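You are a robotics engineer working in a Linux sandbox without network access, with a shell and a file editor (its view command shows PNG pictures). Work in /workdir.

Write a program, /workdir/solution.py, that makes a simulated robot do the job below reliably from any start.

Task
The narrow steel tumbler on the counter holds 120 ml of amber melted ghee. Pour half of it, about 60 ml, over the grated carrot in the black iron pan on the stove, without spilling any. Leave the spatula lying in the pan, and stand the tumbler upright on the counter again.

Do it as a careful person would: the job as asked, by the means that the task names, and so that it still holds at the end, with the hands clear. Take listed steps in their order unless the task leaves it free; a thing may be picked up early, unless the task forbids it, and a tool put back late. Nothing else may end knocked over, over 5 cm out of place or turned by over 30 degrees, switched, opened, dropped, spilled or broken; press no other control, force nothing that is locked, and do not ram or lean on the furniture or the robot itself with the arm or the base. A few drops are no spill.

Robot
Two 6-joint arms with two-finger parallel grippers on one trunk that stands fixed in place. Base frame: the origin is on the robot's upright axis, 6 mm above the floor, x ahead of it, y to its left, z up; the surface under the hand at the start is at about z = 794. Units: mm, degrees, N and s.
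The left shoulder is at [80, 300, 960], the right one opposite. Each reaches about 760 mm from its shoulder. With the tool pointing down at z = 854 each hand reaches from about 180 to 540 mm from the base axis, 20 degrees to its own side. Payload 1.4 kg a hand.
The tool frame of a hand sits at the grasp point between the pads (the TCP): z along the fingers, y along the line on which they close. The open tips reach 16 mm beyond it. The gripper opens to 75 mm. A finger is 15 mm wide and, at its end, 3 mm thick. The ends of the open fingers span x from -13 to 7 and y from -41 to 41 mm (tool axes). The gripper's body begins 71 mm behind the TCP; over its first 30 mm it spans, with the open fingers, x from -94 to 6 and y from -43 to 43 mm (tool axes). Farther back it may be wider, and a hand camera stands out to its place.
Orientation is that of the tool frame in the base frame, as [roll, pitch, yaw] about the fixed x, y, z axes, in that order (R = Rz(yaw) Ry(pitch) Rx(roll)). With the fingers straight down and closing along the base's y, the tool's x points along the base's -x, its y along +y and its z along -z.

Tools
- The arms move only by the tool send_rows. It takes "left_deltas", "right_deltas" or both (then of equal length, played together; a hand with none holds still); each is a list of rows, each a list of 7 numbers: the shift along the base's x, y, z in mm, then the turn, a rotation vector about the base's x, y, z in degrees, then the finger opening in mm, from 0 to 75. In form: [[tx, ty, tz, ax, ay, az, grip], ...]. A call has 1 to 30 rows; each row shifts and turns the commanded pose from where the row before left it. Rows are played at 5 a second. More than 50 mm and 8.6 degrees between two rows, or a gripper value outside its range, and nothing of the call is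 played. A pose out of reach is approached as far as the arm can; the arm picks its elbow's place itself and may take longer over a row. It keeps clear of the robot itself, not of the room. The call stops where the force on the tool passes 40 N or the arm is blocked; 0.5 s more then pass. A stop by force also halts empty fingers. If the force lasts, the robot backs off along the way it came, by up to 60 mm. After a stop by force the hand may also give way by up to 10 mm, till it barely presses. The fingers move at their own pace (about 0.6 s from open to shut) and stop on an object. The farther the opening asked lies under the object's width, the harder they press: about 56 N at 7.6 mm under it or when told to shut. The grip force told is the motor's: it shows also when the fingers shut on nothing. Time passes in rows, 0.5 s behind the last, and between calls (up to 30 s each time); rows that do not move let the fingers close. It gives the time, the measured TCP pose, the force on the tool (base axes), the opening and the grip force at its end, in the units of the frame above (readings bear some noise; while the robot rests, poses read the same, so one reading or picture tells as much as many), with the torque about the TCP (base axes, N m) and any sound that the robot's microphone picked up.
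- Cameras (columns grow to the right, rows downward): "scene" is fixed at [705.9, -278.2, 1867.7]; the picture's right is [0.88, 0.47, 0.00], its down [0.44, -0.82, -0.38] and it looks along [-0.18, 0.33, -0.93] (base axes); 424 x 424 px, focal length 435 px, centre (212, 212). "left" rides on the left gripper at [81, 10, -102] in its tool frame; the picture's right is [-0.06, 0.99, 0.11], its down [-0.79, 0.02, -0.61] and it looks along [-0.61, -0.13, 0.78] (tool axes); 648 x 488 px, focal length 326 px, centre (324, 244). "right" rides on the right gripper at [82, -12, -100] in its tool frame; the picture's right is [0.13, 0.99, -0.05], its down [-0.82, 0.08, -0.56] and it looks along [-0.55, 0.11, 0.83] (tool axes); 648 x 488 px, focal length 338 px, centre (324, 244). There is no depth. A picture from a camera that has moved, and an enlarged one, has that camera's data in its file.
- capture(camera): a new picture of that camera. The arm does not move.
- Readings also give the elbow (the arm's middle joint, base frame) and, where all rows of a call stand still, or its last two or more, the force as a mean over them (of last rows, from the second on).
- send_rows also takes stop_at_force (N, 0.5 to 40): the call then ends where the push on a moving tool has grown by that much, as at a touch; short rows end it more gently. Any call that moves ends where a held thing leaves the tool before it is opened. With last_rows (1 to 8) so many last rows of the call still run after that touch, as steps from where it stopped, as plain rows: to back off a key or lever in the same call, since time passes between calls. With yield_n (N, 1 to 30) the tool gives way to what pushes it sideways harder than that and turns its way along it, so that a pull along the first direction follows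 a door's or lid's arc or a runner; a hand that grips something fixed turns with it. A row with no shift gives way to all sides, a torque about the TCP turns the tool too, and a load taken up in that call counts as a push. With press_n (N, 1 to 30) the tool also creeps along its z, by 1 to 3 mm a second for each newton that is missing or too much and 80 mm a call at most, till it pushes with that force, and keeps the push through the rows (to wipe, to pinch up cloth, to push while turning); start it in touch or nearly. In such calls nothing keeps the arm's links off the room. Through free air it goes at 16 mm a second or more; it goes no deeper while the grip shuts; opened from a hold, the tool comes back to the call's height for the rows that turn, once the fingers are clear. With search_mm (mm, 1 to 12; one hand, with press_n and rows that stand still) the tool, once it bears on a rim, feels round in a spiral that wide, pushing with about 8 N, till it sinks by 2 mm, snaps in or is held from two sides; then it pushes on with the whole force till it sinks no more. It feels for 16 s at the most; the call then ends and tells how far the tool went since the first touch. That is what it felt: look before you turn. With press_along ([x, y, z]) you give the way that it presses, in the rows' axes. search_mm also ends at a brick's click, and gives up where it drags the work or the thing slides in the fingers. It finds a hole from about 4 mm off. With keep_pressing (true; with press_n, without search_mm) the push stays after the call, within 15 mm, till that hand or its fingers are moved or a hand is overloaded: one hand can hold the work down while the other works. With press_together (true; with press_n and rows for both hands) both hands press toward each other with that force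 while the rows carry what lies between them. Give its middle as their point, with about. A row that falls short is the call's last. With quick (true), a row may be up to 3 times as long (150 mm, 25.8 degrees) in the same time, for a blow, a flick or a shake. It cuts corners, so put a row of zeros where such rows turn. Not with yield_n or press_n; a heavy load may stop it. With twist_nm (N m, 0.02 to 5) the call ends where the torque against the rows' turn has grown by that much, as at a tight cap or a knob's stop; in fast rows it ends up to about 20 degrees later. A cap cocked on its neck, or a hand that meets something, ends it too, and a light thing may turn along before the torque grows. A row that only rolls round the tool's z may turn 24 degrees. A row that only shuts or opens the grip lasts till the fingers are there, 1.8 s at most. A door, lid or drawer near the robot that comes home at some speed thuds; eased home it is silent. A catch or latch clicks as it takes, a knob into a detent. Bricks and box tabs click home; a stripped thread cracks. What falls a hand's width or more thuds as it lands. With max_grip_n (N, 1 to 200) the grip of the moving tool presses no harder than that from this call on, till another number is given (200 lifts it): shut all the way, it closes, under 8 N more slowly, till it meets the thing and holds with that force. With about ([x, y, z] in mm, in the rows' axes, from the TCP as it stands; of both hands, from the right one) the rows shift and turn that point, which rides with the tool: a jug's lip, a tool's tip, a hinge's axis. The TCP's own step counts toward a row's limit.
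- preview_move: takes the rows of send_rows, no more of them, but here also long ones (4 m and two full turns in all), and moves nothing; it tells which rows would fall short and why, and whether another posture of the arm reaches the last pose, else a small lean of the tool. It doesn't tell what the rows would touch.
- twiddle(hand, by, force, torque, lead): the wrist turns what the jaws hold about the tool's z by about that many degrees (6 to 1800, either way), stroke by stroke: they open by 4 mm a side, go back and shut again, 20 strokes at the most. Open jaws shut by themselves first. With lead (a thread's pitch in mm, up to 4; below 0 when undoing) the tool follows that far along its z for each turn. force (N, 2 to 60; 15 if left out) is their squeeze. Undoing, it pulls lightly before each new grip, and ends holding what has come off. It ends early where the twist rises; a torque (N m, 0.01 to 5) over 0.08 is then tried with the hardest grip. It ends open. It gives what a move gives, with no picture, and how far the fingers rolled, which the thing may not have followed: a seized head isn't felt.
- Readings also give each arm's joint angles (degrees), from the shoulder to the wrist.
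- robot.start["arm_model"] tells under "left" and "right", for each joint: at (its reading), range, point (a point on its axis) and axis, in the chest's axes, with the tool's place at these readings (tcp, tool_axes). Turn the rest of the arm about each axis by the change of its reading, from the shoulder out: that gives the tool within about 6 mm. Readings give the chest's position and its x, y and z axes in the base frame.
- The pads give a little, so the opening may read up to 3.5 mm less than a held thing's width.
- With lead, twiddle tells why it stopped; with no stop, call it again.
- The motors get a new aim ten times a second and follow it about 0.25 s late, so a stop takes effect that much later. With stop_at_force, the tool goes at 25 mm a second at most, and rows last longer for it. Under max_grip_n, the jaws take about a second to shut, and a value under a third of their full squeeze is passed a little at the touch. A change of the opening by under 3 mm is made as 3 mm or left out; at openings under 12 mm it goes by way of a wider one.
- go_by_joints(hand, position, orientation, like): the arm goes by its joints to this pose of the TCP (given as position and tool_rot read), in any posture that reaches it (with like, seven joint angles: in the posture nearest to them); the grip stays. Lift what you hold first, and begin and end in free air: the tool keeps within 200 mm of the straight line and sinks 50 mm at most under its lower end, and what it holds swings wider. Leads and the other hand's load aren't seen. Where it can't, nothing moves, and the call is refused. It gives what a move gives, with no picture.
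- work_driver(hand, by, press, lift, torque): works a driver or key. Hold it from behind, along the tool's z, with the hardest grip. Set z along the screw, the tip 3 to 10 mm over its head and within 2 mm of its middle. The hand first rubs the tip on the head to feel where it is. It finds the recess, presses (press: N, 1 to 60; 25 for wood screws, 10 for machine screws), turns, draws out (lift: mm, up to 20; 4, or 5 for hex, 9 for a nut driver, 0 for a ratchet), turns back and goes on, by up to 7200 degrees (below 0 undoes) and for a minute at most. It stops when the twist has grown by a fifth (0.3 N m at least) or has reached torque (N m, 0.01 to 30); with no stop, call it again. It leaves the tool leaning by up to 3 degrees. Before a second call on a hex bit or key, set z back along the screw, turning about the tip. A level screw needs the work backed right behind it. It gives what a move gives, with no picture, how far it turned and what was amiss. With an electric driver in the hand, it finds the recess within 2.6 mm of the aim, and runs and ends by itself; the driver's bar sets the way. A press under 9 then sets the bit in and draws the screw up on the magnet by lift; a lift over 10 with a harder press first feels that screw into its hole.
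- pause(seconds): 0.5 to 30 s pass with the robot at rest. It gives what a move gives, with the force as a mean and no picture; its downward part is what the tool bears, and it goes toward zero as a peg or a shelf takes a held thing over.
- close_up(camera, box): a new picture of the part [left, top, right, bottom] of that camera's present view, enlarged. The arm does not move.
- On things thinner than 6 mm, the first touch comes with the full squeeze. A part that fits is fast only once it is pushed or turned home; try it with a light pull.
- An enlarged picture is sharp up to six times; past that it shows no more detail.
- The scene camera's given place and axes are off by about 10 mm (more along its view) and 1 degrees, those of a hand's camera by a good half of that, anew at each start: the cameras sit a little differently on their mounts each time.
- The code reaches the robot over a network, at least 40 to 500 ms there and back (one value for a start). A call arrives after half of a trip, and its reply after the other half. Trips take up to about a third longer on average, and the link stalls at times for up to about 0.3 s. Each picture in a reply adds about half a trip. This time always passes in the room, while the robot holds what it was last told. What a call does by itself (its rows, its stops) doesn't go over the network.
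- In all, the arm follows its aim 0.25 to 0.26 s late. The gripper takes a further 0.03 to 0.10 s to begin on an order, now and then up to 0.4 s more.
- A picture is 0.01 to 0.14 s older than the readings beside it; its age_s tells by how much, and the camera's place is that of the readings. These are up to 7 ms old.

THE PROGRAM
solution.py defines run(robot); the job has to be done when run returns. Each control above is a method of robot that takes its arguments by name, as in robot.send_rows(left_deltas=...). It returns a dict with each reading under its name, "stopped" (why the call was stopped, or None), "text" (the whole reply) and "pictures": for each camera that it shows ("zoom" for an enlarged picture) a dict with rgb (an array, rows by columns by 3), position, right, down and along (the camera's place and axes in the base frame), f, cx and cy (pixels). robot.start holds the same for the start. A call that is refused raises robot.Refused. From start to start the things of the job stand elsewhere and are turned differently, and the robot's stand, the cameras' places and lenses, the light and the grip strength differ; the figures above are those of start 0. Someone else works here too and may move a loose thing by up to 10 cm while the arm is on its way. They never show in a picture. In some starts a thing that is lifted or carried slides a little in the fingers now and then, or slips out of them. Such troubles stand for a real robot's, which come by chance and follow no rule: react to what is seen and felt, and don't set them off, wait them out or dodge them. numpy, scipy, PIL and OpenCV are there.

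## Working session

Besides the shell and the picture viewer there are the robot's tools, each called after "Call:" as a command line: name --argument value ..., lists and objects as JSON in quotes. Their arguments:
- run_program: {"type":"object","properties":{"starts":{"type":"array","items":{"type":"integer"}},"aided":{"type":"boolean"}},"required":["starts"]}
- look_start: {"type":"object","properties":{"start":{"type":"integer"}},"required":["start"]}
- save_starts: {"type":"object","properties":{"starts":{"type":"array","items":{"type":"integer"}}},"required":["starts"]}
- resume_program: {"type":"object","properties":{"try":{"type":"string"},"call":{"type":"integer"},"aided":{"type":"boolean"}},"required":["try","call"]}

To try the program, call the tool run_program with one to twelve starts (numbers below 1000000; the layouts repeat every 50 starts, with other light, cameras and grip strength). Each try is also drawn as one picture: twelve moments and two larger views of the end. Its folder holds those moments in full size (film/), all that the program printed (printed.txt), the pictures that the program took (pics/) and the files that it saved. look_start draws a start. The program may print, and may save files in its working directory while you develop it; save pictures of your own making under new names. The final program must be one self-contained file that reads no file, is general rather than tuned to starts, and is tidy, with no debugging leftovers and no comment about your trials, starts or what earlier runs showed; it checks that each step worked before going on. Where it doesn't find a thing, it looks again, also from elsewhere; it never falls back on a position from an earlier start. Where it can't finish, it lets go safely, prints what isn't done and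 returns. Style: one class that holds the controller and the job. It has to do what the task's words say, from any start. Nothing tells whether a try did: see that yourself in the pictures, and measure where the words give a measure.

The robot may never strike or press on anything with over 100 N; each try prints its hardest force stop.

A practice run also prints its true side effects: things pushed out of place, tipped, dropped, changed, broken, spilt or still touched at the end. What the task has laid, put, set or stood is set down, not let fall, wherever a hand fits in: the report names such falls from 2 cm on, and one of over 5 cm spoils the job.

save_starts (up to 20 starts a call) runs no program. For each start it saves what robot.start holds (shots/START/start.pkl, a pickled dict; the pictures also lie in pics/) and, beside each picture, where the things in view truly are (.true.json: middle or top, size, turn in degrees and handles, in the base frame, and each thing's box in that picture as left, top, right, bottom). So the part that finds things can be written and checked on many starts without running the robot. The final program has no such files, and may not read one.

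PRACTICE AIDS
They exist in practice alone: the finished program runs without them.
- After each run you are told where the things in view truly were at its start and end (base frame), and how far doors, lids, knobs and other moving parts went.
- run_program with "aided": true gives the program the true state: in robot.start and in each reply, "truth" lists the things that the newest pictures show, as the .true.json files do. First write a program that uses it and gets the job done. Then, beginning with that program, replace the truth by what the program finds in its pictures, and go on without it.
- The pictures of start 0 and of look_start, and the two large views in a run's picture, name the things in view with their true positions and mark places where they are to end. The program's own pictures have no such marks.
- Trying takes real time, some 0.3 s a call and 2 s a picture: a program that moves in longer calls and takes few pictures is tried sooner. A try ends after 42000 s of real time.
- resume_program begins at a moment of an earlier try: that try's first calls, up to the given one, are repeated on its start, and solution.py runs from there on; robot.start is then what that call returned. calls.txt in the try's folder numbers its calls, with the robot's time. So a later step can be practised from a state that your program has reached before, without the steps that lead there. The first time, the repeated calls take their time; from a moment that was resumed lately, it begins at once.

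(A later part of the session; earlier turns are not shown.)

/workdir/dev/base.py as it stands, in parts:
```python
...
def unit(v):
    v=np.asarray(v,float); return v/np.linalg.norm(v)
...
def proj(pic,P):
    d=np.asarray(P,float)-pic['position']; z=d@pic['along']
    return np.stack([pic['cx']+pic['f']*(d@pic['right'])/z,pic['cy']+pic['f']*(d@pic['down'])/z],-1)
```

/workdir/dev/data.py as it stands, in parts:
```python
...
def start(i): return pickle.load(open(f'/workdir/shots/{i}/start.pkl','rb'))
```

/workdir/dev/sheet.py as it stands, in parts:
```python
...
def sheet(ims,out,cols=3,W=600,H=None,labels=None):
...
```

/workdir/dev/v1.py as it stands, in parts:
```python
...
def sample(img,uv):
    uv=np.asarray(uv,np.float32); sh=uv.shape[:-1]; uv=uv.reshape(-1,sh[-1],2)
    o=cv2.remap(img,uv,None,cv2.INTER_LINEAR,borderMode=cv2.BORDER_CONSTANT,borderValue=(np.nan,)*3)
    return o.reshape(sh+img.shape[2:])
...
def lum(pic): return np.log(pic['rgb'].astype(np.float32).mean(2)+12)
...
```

View /workdir/dev/s.png

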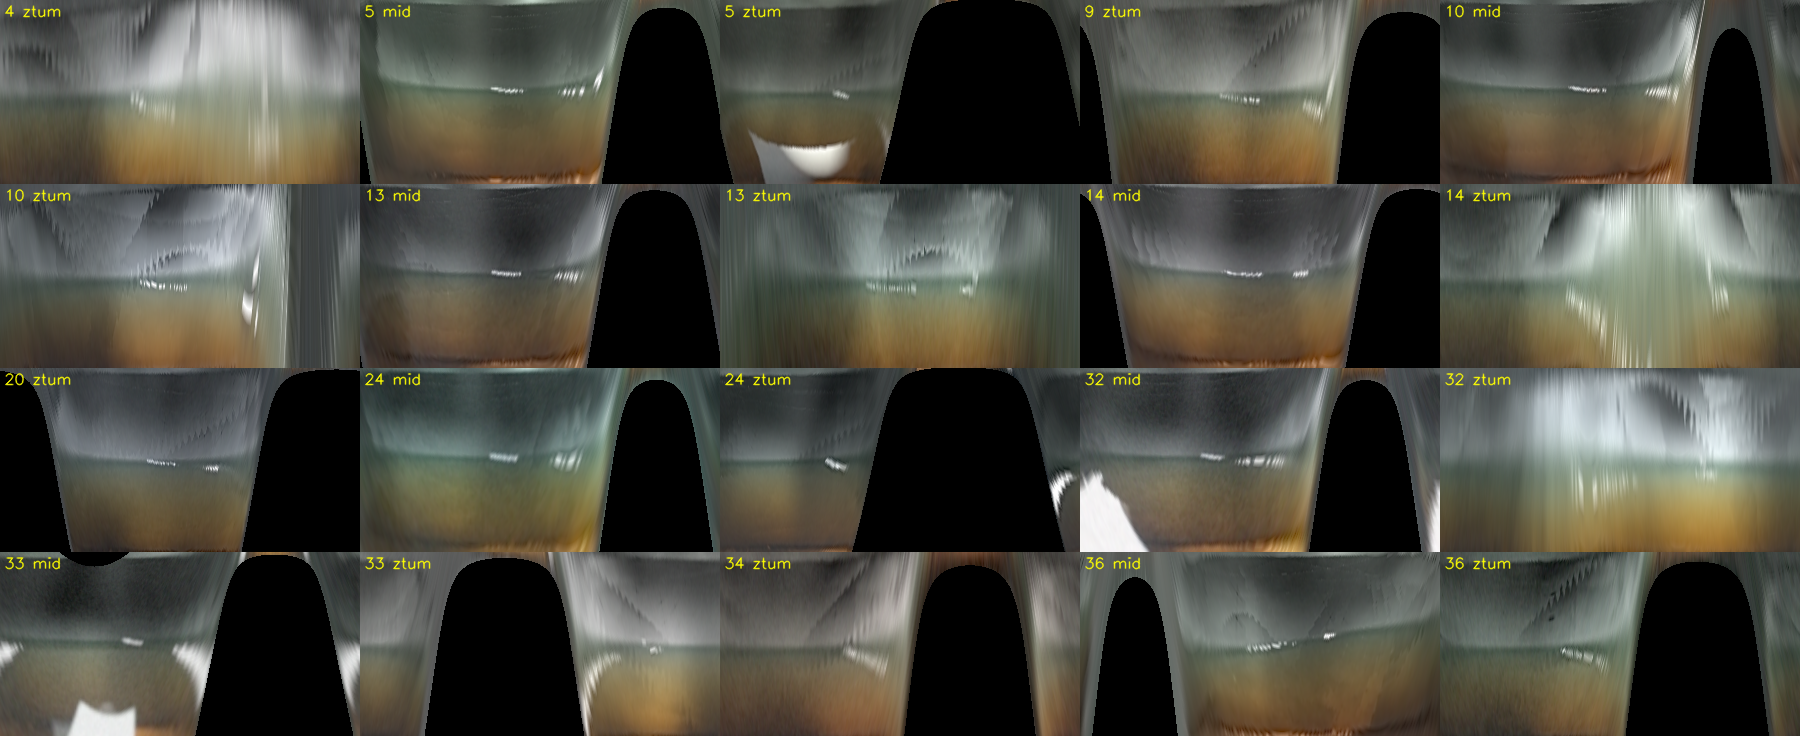

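```bash
cd /workdir; ls; ls dev runs; cat dev/base.py dev/e4.py
```

```text
dev
pics
runs
shots
solution.py
start0
dev:
base.py
data.py
e1.py
e2.py
e3.py
e4.py
kin.py
m0.png
m1.png
mont.py
s.png
s2.png
sheet.py
t_c.py
t_feas.py
t_grip.py
t_ik.py
t_prof.py
t_reach.py
t_top.py
tab.py
v1.py
v2.py

runs:
003_start0
004_start2
005_start0
006_start10
006_start13
006_start14
006_start20
006_start24
006_start32
006_start33
006_start34
006_start36
006_start4
006_start5
006_start9
import pickle, json, time
import numpy as np, cv2
from scipy.spatial.transform import Rotation as Rot
from PIL import Image
np.set_printoptions(precision=2, suppress=True, linewidth=200)
UP=np.array([0,0,1.])
def unit(v):
    v=np.asarray(v,float); return v/np.linalg.norm(v)
def rot(axis,deg): return Rot.from_rotvec(unit(axis)*np.radians(deg)).as_matrix()
def rvec(R): return np.degrees(Rot.from_matrix(R).as_rotvec())
def tool_R(yaw,pitch,roll=0):
    "fingers point along heading yaw, pitch below the horizontal"
    R0=np.array([[0,0,1.],[0,1,0],[-1,0,0]])
    return rot(UP,yaw)@rot([0,1,0],pitch)@R0@rot(UP,roll)
class Arm:
    J=[0,1,3,4,5,6]
    def __init__(s,start,side):
        m=start['arm_model'][side]; c=np.array(start['chest position'])
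        s.at=np.array(m['at'])[s.J]; s.rng=np.array(m['range'])[s.J]
        s.pt=np.array(m['point'])[s.J]+c; s.ax=np.array([unit(m['axis'][j]) for j in s.J])
        s.tcp=np.array(m['tcp'])+c; s.R=np.array(m['tool_axes']).T
    def fk(s,q,full=False):
        R=np.eye(3);t=np.zeros(3);P=[];A=[]
        for i in range(6):
            P.append(R@s.pt[i]+t);A.append(R@s.ax[i])
            Ri=rot(s.ax[i],q[i]-s.at[i]); t=t+R@(s.pt[i]-Ri@s.pt[i]); R=R@Ri
        if full: return R@s.tcp+t,R@s.R,np.array(P),np.array(A)
        return R@s.tcp+t,R@s.R
    def ik(s,p,R,q=None):
        q=np.array(s.at if q is None else q,float)
        for it in range(60):
            pp,RR,P,A=s.fk(q,True)
            e=np.r_[p-pp,200*np.radians(rvec(R@RR.T))]
            if np.linalg.norm(e)<0.05:break
            Jm=np.vstack([np.cross(A,pp-P).T,200*A.T])
            dq=np.degrees(Jm.T@np.linalg.solve(Jm@Jm.T+25*np.eye(6),e))
            dq*=min(1,20/np.abs(dq).max())
            q=np.clip(q+dq,s.rng[:,0],s.rng[:,1])
        return q,np.linalg.norm(e)
class Dev:
    def __init__(s,robot):
        s.r=robot; s.last=robot.start; s.log=[]; s.n=0
        s.cmd={h:s.pose(h) for h in('left','right')}; s.grip={'left':75,'right':75}
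        s.truth={}; s.note(robot.start,'start')
    def pose(s,h,rep=None):
        rep=rep or s.last
        return np.array(rep[h+'_position'],float),Rot.from_euler('xyz',rep[h+'_tool_rot'],degrees=True).as_matrix()
    def note(s,rep,tag):
        if 'left_position' in rep: s.last=rep
        tr=rep.get('truth')
        if tr:
            if isinstance(tr,dict): tr=tr.get('things',[])
            for t in tr: s.truth[t['name']]=t
        s.log.append((tag,rep)); return rep
    def path(s,h,poses,v=25,w=5,hold=0,tag='move',**kw):
        rows=[];p,R=s.cmd[h]
        for p1,R1 in poses:
            d=np.array(p1,float)-p; a=rvec(R1@R.T)
            n=max(1,int(np.ceil(max(np.linalg.norm(d)/v,np.linalg.norm(a)/w)-1e-6)))
            rows+=[[*map(float,d/n),*map(float,a/n),s.grip[h]]]*n; p,R=np.array(p1,float),R1
        rows+=[[0]*6+[s.grip[h]]]*hold
        s.cmd[h]=(p,R)
        for i in range(0,len(rows),30):
            rep=s.note(s.r.send_rows(**{h+'_deltas':rows[i:i+30]},**kw),tag)
            if rep['stopped']: print('STOP',rep['text']); break
        pm,Rm=s.pose(h)
        print(tag,h,'t',rep['time'],'cmd',p,'err',pm-p,rvec(Rm@R.T),'q',rep[h+'_joint angles'],'F',rep[h+'_wrist_force'],'gap',rep[h+'_finger_gap'],rep[h+'_grip_force'],list(rep.get('pictures',{})))
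        return rep
    def move(s,h,p,R,**kw): return s.path(h,[(p,R)],**kw)
    def cap(s,c,tag='cap'): return s.note(s.r.capture(camera=c),tag)['pictures'][c]
    def zoom(s,c,pic,P,rad,tag='zoom'):
        u,v=proj(pic,P); d=(np.array(P)-pic['position'])@pic['along']; r=rad*pic['f']/d
        H,W=pic['rgb'].shape[:2]
        box=[int(max(0,u-r)),int(max(0,v-r)),int(min(W,u+r)),int(min(H,v+r))]
        try: return s.note(s.r.close_up(camera=c,box=box),tag)['pictures']['zoom']
        except s.r.Refused as e: print('refused',box,e)
    def save(s):
        pickle.dump(s.log,open('log.pkl','wb'))
def proj(pic,P):
    d=np.asarray(P,float)-pic['position']; z=d@pic['along']
    return np.stack([pic['cx']+pic['f']*(d@pic['right'])/z,pic['cy']+pic['f']*(d@pic['down'])/z],-1)
WRIST=np.array([-44,0,-166.3])
def frame(s):
    az,p,j5,j6=np.radians(np.array(s)[[0,3,4,5]])
    e=np.array([np.cos(az),np.sin(az),0]);w=np.cross(UP,e);l=np.cos(p)*e-np.sin(p)*UP;n=np.cross(l,w)
    z=np.cos(j5)*l+np.sin(j5)*w;m=np.cross(n,z);x=-np.cos(j6)*n+np.sin(j6)*m
    return e,np.c_[x,np.cross(z,x),z]
def fk(h,s):
    e,R=frame(s); return np.array([60,300*(1 if h=='left' else -1),s[2]])+s[1]*e-R@WRIST,R
def state(h,p,R):
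    W=p+R@WRIST;d=W-[60,300*(1 if h=='left' else -1),0];e=unit([d[0],d[1],0]);w=np.cross(UP,e);z=R[:,2]
    pitch=np.arctan2(-z[2],z@e); l=np.cos(pitch)*e-np.sin(pitch)*UP; n=np.cross(l,w)
    return np.array([np.degrees(np.arctan2(e[1],e[0])),d@e,d[2],*np.degrees([pitch,np.arcsin(z@w),np.arctan2(R[:,0]@np.cross(n,z),-R[:,0]@n)])])
def stance(h,c,P,g,j6):
    a=np.radians(j6);gn=-np.cos(a)*g[0]+np.sin(a)*g[1];gm=np.sin(a)*g[0]+np.cos(a)*g[1]
    s=np.array([0,0,0,np.degrees(np.arccos(gn)),np.degrees(np.arctan2(gm,-g[2])),j6])
    o=frame(s)[1]@(c-WRIST);d=P-[60,300*(1 if h=='left' else -1),0];rho=np.hypot(*d[:2])
    s[:3]=np.degrees(np.arctan2(d[1],d[0])-np.arcsin(o[1]/rho)),np.sqrt(rho**2-o[1]**2)-o[0],d[2]-o[2]
    return s
def go(d,h,ss,**kw):
    s0=state(h,*d.cmd[h]);P=[]
    for s in ss:
        s=np.array(s,float);L=np.abs(s-s0)
        n=int(max(1,np.ceil(max(np.linalg.norm(L*[7,1,1,3,3,1])/kw.get('v',25),np.linalg.norm(L*[1,0,0,1,1,1])/kw.get('w',5)))))
        P+=[fk(h,s0+(s-s0)*(k+1)/n) for k in range(n)];s0=s
    kw.update(v=48,w=8.4)
    r=d.path(h,P,**kw); print('   serr',state(h,*d.pose(h))-s0); return r
U=np.array([1,0,-1])/2**.5; A_=np.array([1,0,1])/2**.5
def park(d,pan):
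    for h,sg in(('left',1),('right',-1)):
        s=state(h,*d.cmd[h])
        if abs(pan[1]-300*sg)>650: continue
        go(d,h,[s+[0,-20,70,-5,0,0],[sg*max(30,abs(s[0])),250,1200,60,0,0]],v=35)
def run(robot):
    d=Dev(robot)
    try:
        T=np.array(d.truth['steel tumbler']['centre']); T[2]=d.truth['steel tumbler']['foot_top_z'][0]
        pan=np.array(d.truth['kadai pan']['centre'])
        sc=robot.start['pictures']['scene']
        park(d,pan)
        d.cap('scene','parked'); d.zoom('scene',sc,T+UP*80,85,'ztum'); d.zoom('scene',sc,pan+[-70,-20,20],270,'zpan'); d.zoom('scene',sc,T+[50,0,50],380,'zarea')
        T=np.array(d.truth['steel tumbler']['centre']); T[2]=d.truth['steel tumbler']['foot_top_z'][0]
        h='left' if pan[1]>0 else 'right'
        if pan[0]-T[0]>385 and T[1]-pan[1]>-125 or pan[0]-T[0]>470:
            s=stance(h,A_*40,T+UP*140,U,-115)
            go(d,h,[stance(h,A_*40,T+[-40,0,240],U,-115),s],v=35,w=7); d.cap(h,'hover')
            go(d,h,[stance(h,A_*55,T+UP*95,U,-115)]); d.cap(h,'mid')
    finally: d.save()
```

```bash
cd /workdir; cat dev/kin.py dev/t_feas.py dev/data.py dev/sheet.py dev/v1.py dev/v2.py
```

```text
class Kin:
    def __init__(s,start,side):
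        m=start['arm_model'][side]; J=[0,1,3,4,5,6]
        P=np.array(m['point'])[J]+start['chest position']; R=np.array(m['tool_axes']).T
        tcp=np.array(m['tcp'])+start['chest position']; at=np.array(m['at'])[J]
        s.base=np.r_[P[0,:2],P[1,2]]; s.out=np.linalg.norm(P[1,:2]-P[0,:2])
        s.l1=np.linalg.norm(P[2]-P[1]); s.l2=np.linalg.norm(P[3]-P[2]); s.l3=(P[4]-P[3])@R[:,2]
        s.wrist=np.array([(P[5]-tcp)@R[:,0],0,(P[4]-tcp)@R[:,2]])
        s.sign=np.sign(m['axis'][0][2])
    def solve(s,p,R):
        W=p+R@s.wrist; d=W-s.base; e=unit([d[0],d[1],0]); w=np.cross(UP,e); z=R[:,2]
        pitch=np.arctan2(-z[2],z@e); l=np.cos(pitch)*e-np.sin(pitch)*UP; n=np.cross(l,w)
        j5=np.arcsin(z@w); j6=np.arctan2(R[:,0]@np.cross(n,z),-R[:,0]@n)
        S=s.base+s.out*e; K=W-s.l3*l; r,h=(K-S)@e,(K-S)[2]; D=np.hypot(r,h)
        j3=np.arccos(np.clip((D*D-s.l1**2-s.l2**2)/(2*s.l1*s.l2),-1,1))
        j2=np.arctan2(r,h)-np.arctan2(s.l2*np.sin(j3),s.l1+s.l2*np.cos(j3))
        E=S+s.l1*(np.sin(j2)*e+np.cos(j2)*UP)
        q=np.degrees([np.arctan2(e[1],e[0]),j2,j3,pitch-(j2+j3-np.pi/2),j5,j6])
        return q,S,E,K,W,n
HAND=np.array([(x,sg*y,z,r) for sg in(1,-1) for x,y,z,r in[(0,40,8,8),(-10,43,-20,16),(-8,50,-58,16),(-45,48,-45,16),(-88,50,-62,16),(-8,30,-83,14),(-80,30,-83,14)]]+
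  [(-44,0,-110,30),(-44,0,-145,30),(-44,0,-175,36),(-80,0,-107,18),(20,0,-111,8),(50,0,-111,8),(88,0,-111,24)],float)
def balls(k,p,R):
    q,S,E,K,W,n=k.solve(p,R)
    B=[np.c_[p+HAND[:,:3]@R.T,HAND[:,3]],[np.r_[W+n*62,40],np.r_[(W+K)/2+n*35,34],np.r_[K,42]]]
    B.append([np.r_[K+(E-K)*t,40] for t in(.2,.4,.6,.8)]+[np.r_[E,52]])
    return q,np.vstack(B)
def slack(q): return min(q[2]-18,170-q[2],85-abs(q[3]),84-abs(q[4]),115-abs(q[5]),q[1]+70,110-q[1])
def flip_R(head,th=45): return tool_R(head,th,180)
from base import *
exec(open('kin.py').read())
def box(P,c,h,yaw=0):
    d=np.abs((P-c)@rot(UP,yaw))-h
    return np.linalg.norm(np.maximum(d,0),axis=1)+np.minimum(d.max(1),0)
def cyl(P,c,r,top):
    d=np.c_[np.linalg.norm(P[:,:2]-c[:2],axis=1)-r,P[:,2]-top]
    return np.linalg.norm(np.maximum(d,0),axis=1)+np.minimum(d.max(1),0)
def seg(P,a,b):
    t=np.clip((P-a)@(b-a)/((b-a)@(b-a)),0,1); return np.linalg.norm(P-a-t[:,None]*(b-a),axis=1)
def world(i):
    g={x['name']:x for x in json.load(open(f'/workdir/shots/{i}/pics/000_scene.true.json'))['things']}
    T=np.array(g['steel tumbler']['centre']); z0=g['steel tumbler']['foot_top_z'][0]; T[2]=z0
    yaw=g['kadai pan']['yaw']+88; Ry=rot(UP,yaw); C=np.array(g['kadai pan']['centre']); C[2]=z0
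    f=lambda v:C+Ry@(np.array(v,float)-[762,129,793])
    def dist(P):
        c=f([763,116,793]); rr=np.linalg.norm(P[:,:2]-c[:2],axis=1); h=P[:,2]-z0
        pan=np.maximum(np.hypot(rr,h-280)-165,h-222)
        D=dict(table=box(P,[0,0,863],[192,415,32]),stove=box(P,f([740,336,841]),[160,374,48],yaw+2),knob=np.linalg.norm(P-f([567,108,849]),axis=1)-24,
          pan=pan,spat=seg(P,f([752,84,991]),f([470,19,1036]))-12,loop=np.linalg.norm(P-f([715,270,1035]),axis=1)-42)
        for n,t in g.items():
            if 'pot' in n or 'bowl' in n or 'canister' in n: D[n[:10]]=cyl(P,np.array(t['centre']),t['size'][0]/2,t['foot_top_z'][1])
        for y in(300,-300): D['base%d'%y]=cyl(P,np.array([60,y]),70,1250)
        return D
    return T,f([763,116,793]),dist
if __name__=='__main__':
  for i in range(40):
    st=pickle.load(open(f'../shots/{i}/start.pkl','rb')); T,C,dist=world(i); out=[]
    for side in('left','right'):
        k=Kin(st,side); far=np.linalg.norm((C-k.base)[:2])
        if i==0: print(vars(k),k.solve(np.array(st[side+'_position']),Rot.from_euler('xyz',st[side+'_tool_rot'],degrees=True).as_matrix())[0])
        if far>790: continue
        rad=np.degrees(np.arctan2(*(T-k.base)[1::-1]))
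        for sg in(-1,1):
            best=(-999,0,'')
            for b in range(60,140,3):
                hd=rad+sg*b; R=flip_R(hd); a=rot(UP,hd)[:,0]; cl=(999,'')
                for p in(T+UP*60,T+UP*65-a*50,T+UP*90):
                    q,B=balls(k,p,R)
                    if slack(q)<0: cl=(-999,'ik');break
                    cl=min(cl,min(((d-B[:,3]).min(),n) for n,d in dist(B[:,:3]).items() if n!='base%d'%round(k.base[1],-2)))
                best=max(best,(round(cl[0]),round(hd),cl[1]))
            out.append(f'{side[0]}{far:.0f} {best}')
    print(i,T[:2],' | '.join(out))
import pickle,glob,json,numpy as np
def logs(run):
    out={}
    for f in sorted(glob.glob(f'/workdir/runs/{run}_start*/log.pkl')):
        out[int(f.split('start')[1].split('/')[0].split('_')[0])]=pickle.load(open(f,'rb'))
    return dict(sorted(out.items()))
def pics(L,tag): return [list(r['pictures'].values())[0] for t,r in L if t==tag and r.get('pictures')]
def truth(i): return {x['name']:x for x in json.load(open(f'/workdir/shots/{i}/pics/000_scene.true.json'))['things']}
def start(i): return pickle.load(open(f'/workdir/shots/{i}/start.pkl','rb'))
import sys,numpy as np,cv2,glob,os
from PIL import Image
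def sheet(ims,out,cols=3,W=600,H=None,labels=None):
    H=H or int(W*0.76); T=[]
    for k,im in enumerate(ims):
        im=np.ascontiguousarray(im[...,:3] if im.ndim==3 else np.dstack([im]*3)).astype(np.uint8)
        s=min(W/im.shape[1],H/im.shape[0]); r=cv2.resize(im,None,fx=s,fy=s,interpolation=cv2.INTER_AREA if s<1 else cv2.INTER_CUBIC)[:H,:W]
        t=np.zeros((H,W,3),np.uint8); t[:r.shape[0],:r.shape[1]]=r
        if labels: cv2.putText(t,str(labels[k]),(4,16),0,0.5,(255,255,0),1,cv2.LINE_AA)
        T.append(t)
    while len(T)%cols: T.append(T[0]*0)
    Image.fromarray(np.vstack([np.hstack(T[k:k+cols]) for k in range(0,len(T),cols)])).save(out)
if __name__=='__main__':
    cols=int(sys.argv[1]);W=int(sys.argv[2]);fs=sys.argv[3:]
    sheet([np.array(Image.open(f).convert('RGB')) for f in fs],'/workdir/dev/s.png',cols,W,labels=[f.replace('runs/','').replace('pics/','') for f in fs])
from base import *
from data import *
from sheet import sheet
from scipy.optimize import least_squares, minimize
from scipy.ndimage import gaussian_filter1d, gaussian_filter
def sample(img,uv):
    uv=np.asarray(uv,np.float32); sh=uv.shape[:-1]; uv=uv.reshape(-1,sh[-1],2)
    o=cv2.remap(img,uv,None,cv2.INTER_LINEAR,borderMode=cv2.BORDER_CONSTANT,borderValue=(np.nan,)*3)
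    return o.reshape(sh+img.shape[2:])
def spokes(u,n):
    a=unit(np.cross(u,[0.3,1,0.1]));b=np.cross(u,a);t=np.arange(n)*2*np.pi/n
    return np.cos(t)[:,None]*a+np.sin(t)[:,None]*b
def lum(pic): return np.log(pic['rgb'].astype(np.float32).mean(2)+12)
def coarse(pic,C,u,reach=40):
    L=lum(pic); S=spokes(u,48); a,b=S[0],S[12]; g=np.arange(-reach-55,reach+55.1,1.)
    pxmm=pic['f']/((C-pic['position'])@pic['along'])
    I=sample(cv2.GaussianBlur(L,(0,0),0.5*pxmm),proj(pic,C+g[None,:,None]*a+g[:,None,None]*b))
    gy,gx=np.nan_to_num(np.gradient(I)); m=np.hypot(gx,gy); w=1/(m*m+0.05**2)
    c2,s2=((gx*gx-gy*gy)*w).astype(np.float32),(2*gx*gy*w).astype(np.float32)
    y,x=np.mgrid[-52:53,-52:53]; r=np.hypot(x,y); t=np.arctan2(y,x); best=(-1,)
    for R in np.arange(29,47,1.):
        k=np.exp(-.5*((r-R*0.96)/(R*0.05))**2); k/=k.sum()
        sc=(cv2.filter2D(c2,-1,k*np.cos(2*t))+cv2.filter2D(s2,-1,k*np.sin(2*t)))[55:-55,55:-55]
        j,i=np.unravel_index(sc.argmax(),sc.shape); best=max(best,(sc[j,i],R,g[i+55],g[j+55]))
    _,R,x,y=best
    return pic['position']+(C+x*a+y*b-pic['position'])*37/R,best[0]
def unwrap(pic,C,u,dz,rs,img,n=180):
    return sample(img,proj(pic,C-dz*u+rs[:,None,None]*spokes(u,n)))
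if __name__=='__main__':
    ims=[];lab=[]
    for i,Lg in logs('006').items():
        t=truth(i)['steel tumbler'];C0=np.r_[t['centre'][:2],t['foot_top_z'][1]-1]
        for tag in('hover','mid','ztum'):
            for p in pics(Lg,tag):
                C,s=coarse(p,C0,UP); print(i,tag,C-C0,round(s,2))
                if tag!='hover':
                    ims.append(np.nan_to_num(255*(unwrap(p,C,UP,0,np.arange(26,44,.1),p['rgb'].astype(np.float32),360)/255)**.7));lab.append(f'{i} {tag}')
    sheet(ims,'s.png',5,360,184,lab)
from v1 import *
BEAD=36.2
def coarse(pic,C,u,reach=40,sizes=np.arange(29,47,.75)):
    L=lum(pic); S=spokes(u,48); a,b=S[0],S[12]; st=.6; n=int(50/st); g=np.arange(-int(reach/st)-n,int(reach/st)+n+1)*st
    I=sample(L,proj(pic,C+g[None,:,None]*a+g[:,None,None]*b))
    I=cv2.GaussianBlur(I,(0,0),1.1)
    xx,yy,xy=[np.nan_to_num(cv2.Sobel(I,-1,*o))/4 for o in((2,0),(0,2),(1,1))]
    spread=np.hypot(xx-yy,2*xy)+1e-6; ridge=np.maximum(0,-(xx+yy)); w=ridge/(ridge+.02)/spread
    c2,s2=-(xx-yy)*w,-2*xy*w
    y,x=np.mgrid[-n:n+1,-n:n+1]*st; r=np.hypot(x,y); t=np.arctan2(y,x); best=(-1,)
    for R in sizes:
        k=np.exp(-.5*((r-R)/.6)**2); k/=k.sum()
        sc=(cv2.filter2D(c2,-1,k*np.cos(2*t))+cv2.filter2D(s2,-1,k*np.sin(2*t)))[n:-n,n:-n]
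        j,i=np.unravel_index(sc.argmax(),sc.shape); best=max(best,(sc[j,i],R,g[i+n],g[j+n]))
    _,R,x,y=best
    return pic['position']+(C+x*a+y*b-pic['position'])*BEAD/R,best[0]
def trace(pic,img,C,u,radius,depth,win,width,sign):
    S=spokes(u,120); st=width/4; off=np.arange(-win-4*width,win+4*width,st)
    pr=sample(img,proj(pic,C-depth*u+(radius+off)[None,:,None]*S[:,None]))
    pr=sign*gaussian_filter1d(pr,2,axis=1); k=10
    lo,hi=pr[:,k:-k]-pr[:,:-2*k],pr[:,k:-k]-pr[:,2*k:]
    r=np.nan_to_num(np.sqrt(np.clip(lo,0,None)*np.clip(hi,0,None))); off=off[k:-k]
    r[:,np.abs(off)>win]=0
    i=r.argmax(1); s=r.max(1)
    return C-depth*u+(radius+off[i])[:,None]*S,s
def radial(pic,P,C,u,depth):
    d=P-pic['position']; o=pic['position']-(C-depth*u)
    return np.linalg.norm(o-d*((o@u)/(d@u))[:,None],axis=1)
def fit(pic,C,u0,FL=(25.0,96.),free=False,sig=4):
    L=lum(pic); S=spokes(u0,4); x=np.r_[C,0,0,0]
    un=lambda x:(x[:3],unit(u0+np.radians(x[3])*S[0]+np.radians(x[4])*S[1]))
    for wr,wb in((3,0),(1.5,9),(1,3),(1,1.5)):
        C,u=un(x)
        P,s=trace(pic,L,C,u,BEAD,0,wr,.6,1); P=P[s>.05]
        Q=np.zeros((0,3))
        if wb:
            Q,s=trace(pic,L,C,u,FL[0]+x[5],FL[1],wb,.55,-1); Q=Q[(s>.03)&(radial(pic,Q,C,u,5)<31)]
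        def res(x):
            C,u=un(x); return np.r_[(radial(pic,P,C,u,0)-BEAD)/.3,(radial(pic,Q,C,u,FL[1])-FL[0]-x[5])/.4,x[3:5]/sig,x[5]*(.1 if free else 1000)]
        r=least_squares(res,x,loss='soft_l1' if wb!=1.5 else 'cauchy'); x=r.x
    return *un(x),x[5],(np.abs(r.fun[:len(P)])<1.7).sum(),(np.abs(r.fun[len(P):-3])<1.7).sum()
def wall(h): return 25.2+(33.2-25.2)*h/91
def wallmap(pic,C,u,img,hs,n=180):
    P=C+(hs-96)[:,None,None]*u+wall(hs)[:,None,None]*spokes(u,n)
    o=sample(img,proj(pic,P)); o[radial(pic,P.reshape(-1,3),C,u,0).reshape(P.shape[:2])>34.5]=np.nan
    return o
if __name__=='__main__':
    ims=[];lab=[];prof=[]
    for i,Lg in logs('006').items():
        t=truth(i)['steel tumbler'];C0=np.r_[t['centre'][:2],t['foot_top_z'][1]-1]
        for tag in('hover','mid','ztum'):
            for p in pics(Lg,tag):
                C,s=coarse(p,C0,UP); C,u,dr,n1,n2=fit(p,C,UP,free=True)
                f=p['rgb'].astype(np.float32)+6; Y=np.log((f[...,0]+f[...,1])/2/f[...,2]); hs=np.arange(85,0,-.5)
                W=wallmap(p,C,u,Y,hs); far=spokes(u,180)@unit((C-p['position'])*[1,1,0])>0.3
                m=np.nanmedian(W[:,far],1); m-=np.median(m[10:40]); h1,h2=hs[np.argmax(m>.12)],hs[np.argmax(m>.3)]; prof.append(m)
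                print(i,tag,(C-C0).round(1),round(s,2),np.degrees(u[:2]).round(1),'dr %.2f'%dr,n1,n2,'dist %.0f'%np.linalg.norm(C-p['position']),h1,h2)
                if tag!='hover':
                    ims.append(np.nan_to_num(255*(wallmap(p,C,u,p['rgb'].astype(np.float32),np.arange(92,0,-.5),360)/255)**.7));lab.append(f'{i} {tag}')
    sheet(ims,'s.png',5,360,184,lab)
```

```bash
cd /workdir; ls runs/006_start10 runs/006_start10/pics; python3 dev/sheet.py 3 600 runs/006_start10/pics/*.png
```

```text
runs/006_start10:
calls.txt
film
film.png
log.pkl
pics
printed.txt
solution.py

runs/006_start10/pics:
000_left.json
000_left.png
000_right.json
000_right.png
000_scene.json
000_scene.png
004_scene.json
004_scene.png
005_zoom.json
005_zoom.png
006_zoom.json
006_zoom.png
007_zoom.json
007_zoom.png
010_left.json
010_left.png
012_left.json
012_left.png
```

View /workdir/dev/s.png

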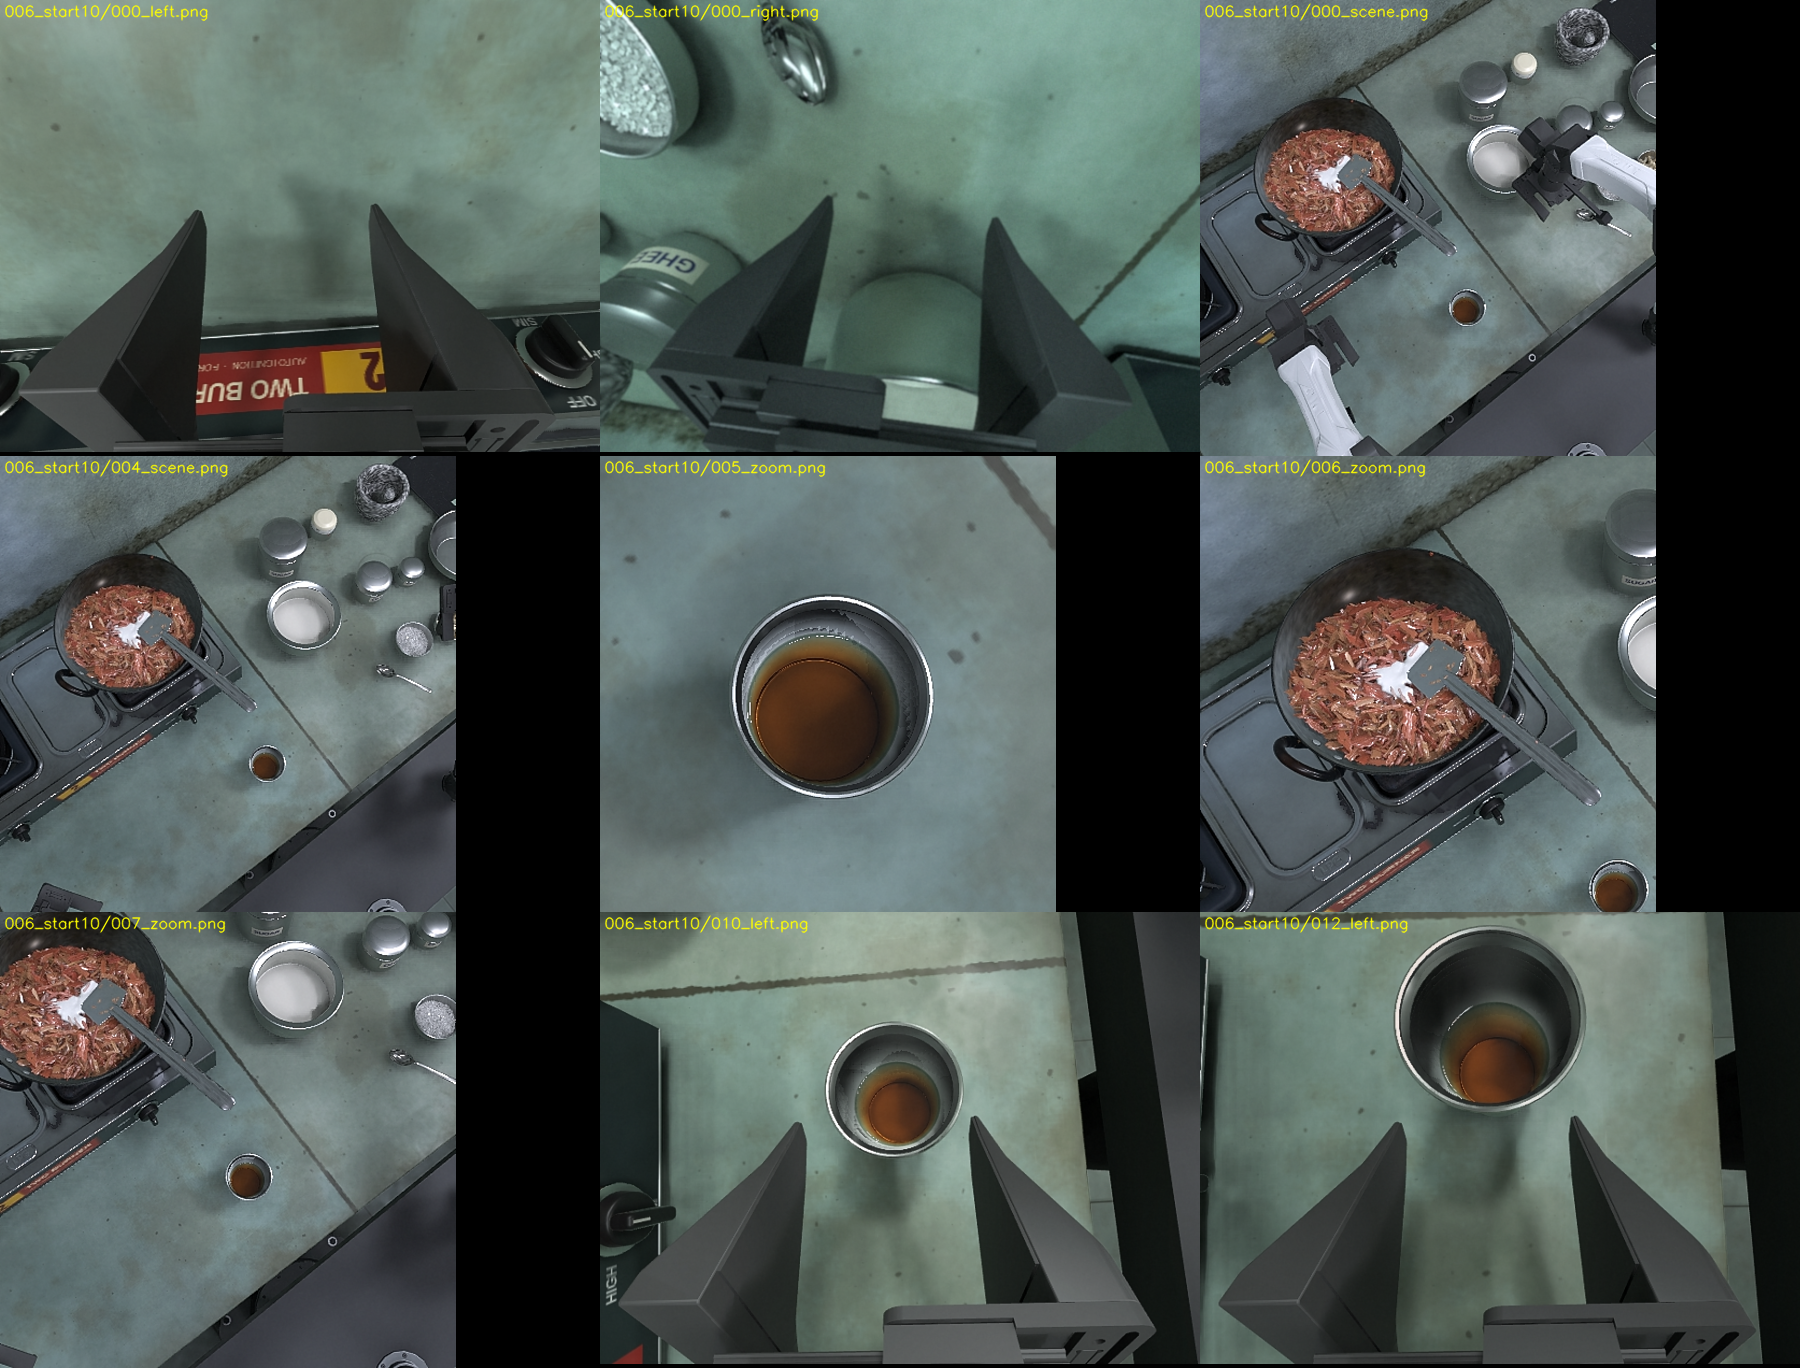

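```bash
cd /workdir/dev; cat > f1.py <<'E'
from v1 import *
def toolcam(rep,h,pic):
    p=np.array(rep[h+'_position']);R=Rot.from_euler('xyz',rep[h+'_tool_rot'],degrees=True).as_matrix()
    c=dict(pic); c['position']=(np.array(pic['position'])-p)@R
    for k in('right','down','along'): c[k]=np.array(pic[k])@R
    return c
EDGES=[((6,37.5,10),(6,37.5,-45)),((-8,37.5,13),(-55,37.5,-35)),((6,40.5,12),(6,44,-8)),((6,45,-12),(6,60,-55))]
def edgepts(E,n=14):
    A=[];B=[]
    for a,b in E:
        for sg in(1,-1):
            a_,b_=np.array(a)*[1,sg,1],np.array(b)*[1,sg,1]
            P=a_+np.linspace(0,1,n)[:,None]*(b_-a_);A.append(P);B.append(P+unit(b_-a_))
    return np.vstack(A),np.vstack(B)
def calib(c,E=EDGES):
    A,B=edgepts(E);L=lum(c);best=np.zeros(3)
    for st,n,sg in((1.5,9,2.5),(.5,4,1.2)):
        G=cv2.GaussianBlur(L,(0,0),sg);gy,gx=np.gradient(G);g=np.dstack([gx,gy,gx])*sg
        D=best+st*np.mgrid[-n:n+1,-n:n+1,-n:n+1].reshape(3,-1).T
        uv=proj(c,A[None]-D[:,None]);t=proj(c,B)-proj(c,A);t/=np.linalg.norm(t,axis=1)[:,None]
        s=np.nan_to_num(sample(g,uv));m=np.abs(s[...,0]*t[:,1]-s[...,1]*t[:,0]);sc=(m/(m+.08)).mean(1)
        best=D[sc.argmax()]
    return best,sc.max()
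if __name__=='__main__':
    ims=[];out=[]
    for i in range(40):
        st=start(i)
        for h in('left','right'):
            c=toolcam(st,h,st['pictures'][h]);d,s=calib(c);out.append(np.r_[d,s,c['position']])
            if i<3:
                im=(255*(c['rgb']/255)**.6).astype(np.uint8).copy()
                for u,v in proj(c,edgepts(EDGES)[0]-d): cv2.circle(im,(int(u+.5),int(v+.5)),1,(255,0,0),-1)
                ims.append(im[170:])
    out=np.array(out);print(out[:14]);print(out.mean(0),out.std(0),out.min(0),out.max(0),sep='\n')
    sheet(ims,'s.png',2,900,450)
E
python3 f1.py
```

```text
[[  -5.      3.      5.5     0.46   80.11    9.03 -101.21]
 [  -6.     -6.     10.      0.4    82.75  -10.82  -99.61]
 [  -5.     -1.5     4.      0.49   80.65    4.14  -98.32]
 [  -8.     -1.      8.5     0.45   80.84   -0.88 -103.65]
 [   4.5    -2.5    -6.5     0.51   81.41   11.59 -102.04]
 [   0.5    -4.5    -3.5     0.39   81.25   -8.05  -99.66]
 [   0.      6.5    -1.5     0.47   81.84    8.54 -103.81]
 [  -4.      0.      2.      0.42   79.72   -6.64 -102.41]
 [  -3.5     2.     -2.      0.45   88.29    1.33 -102.87]
 [  -3.5    -4.      3.5     0.38   81.96   -7.34 -101.11]
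 [   2.      4.5    -5.      0.54   84.88    3.54 -102.02]
 [  -1.5    -1.      2.5     0.41   79.83   -2.05  -98.8 ]
 [  -0.5    -0.5     6.      0.41   79.94    2.26 -103.76]
 [  -0.5    -1.     -5.5     0.42   77.83  -13.01 -103.8 ]]
[  -1.61    0.41    2.19    0.44   81.69    0.28 -101.13]
[3.9  3.55 4.83 0.03 2.79 7.4  1.69]
[ -12.5    -7.    -10.5     0.37   75.07  -13.23 -104.67]
[ 10.5   10.    15.     0.54  88.86  13.35 -97.75]
```

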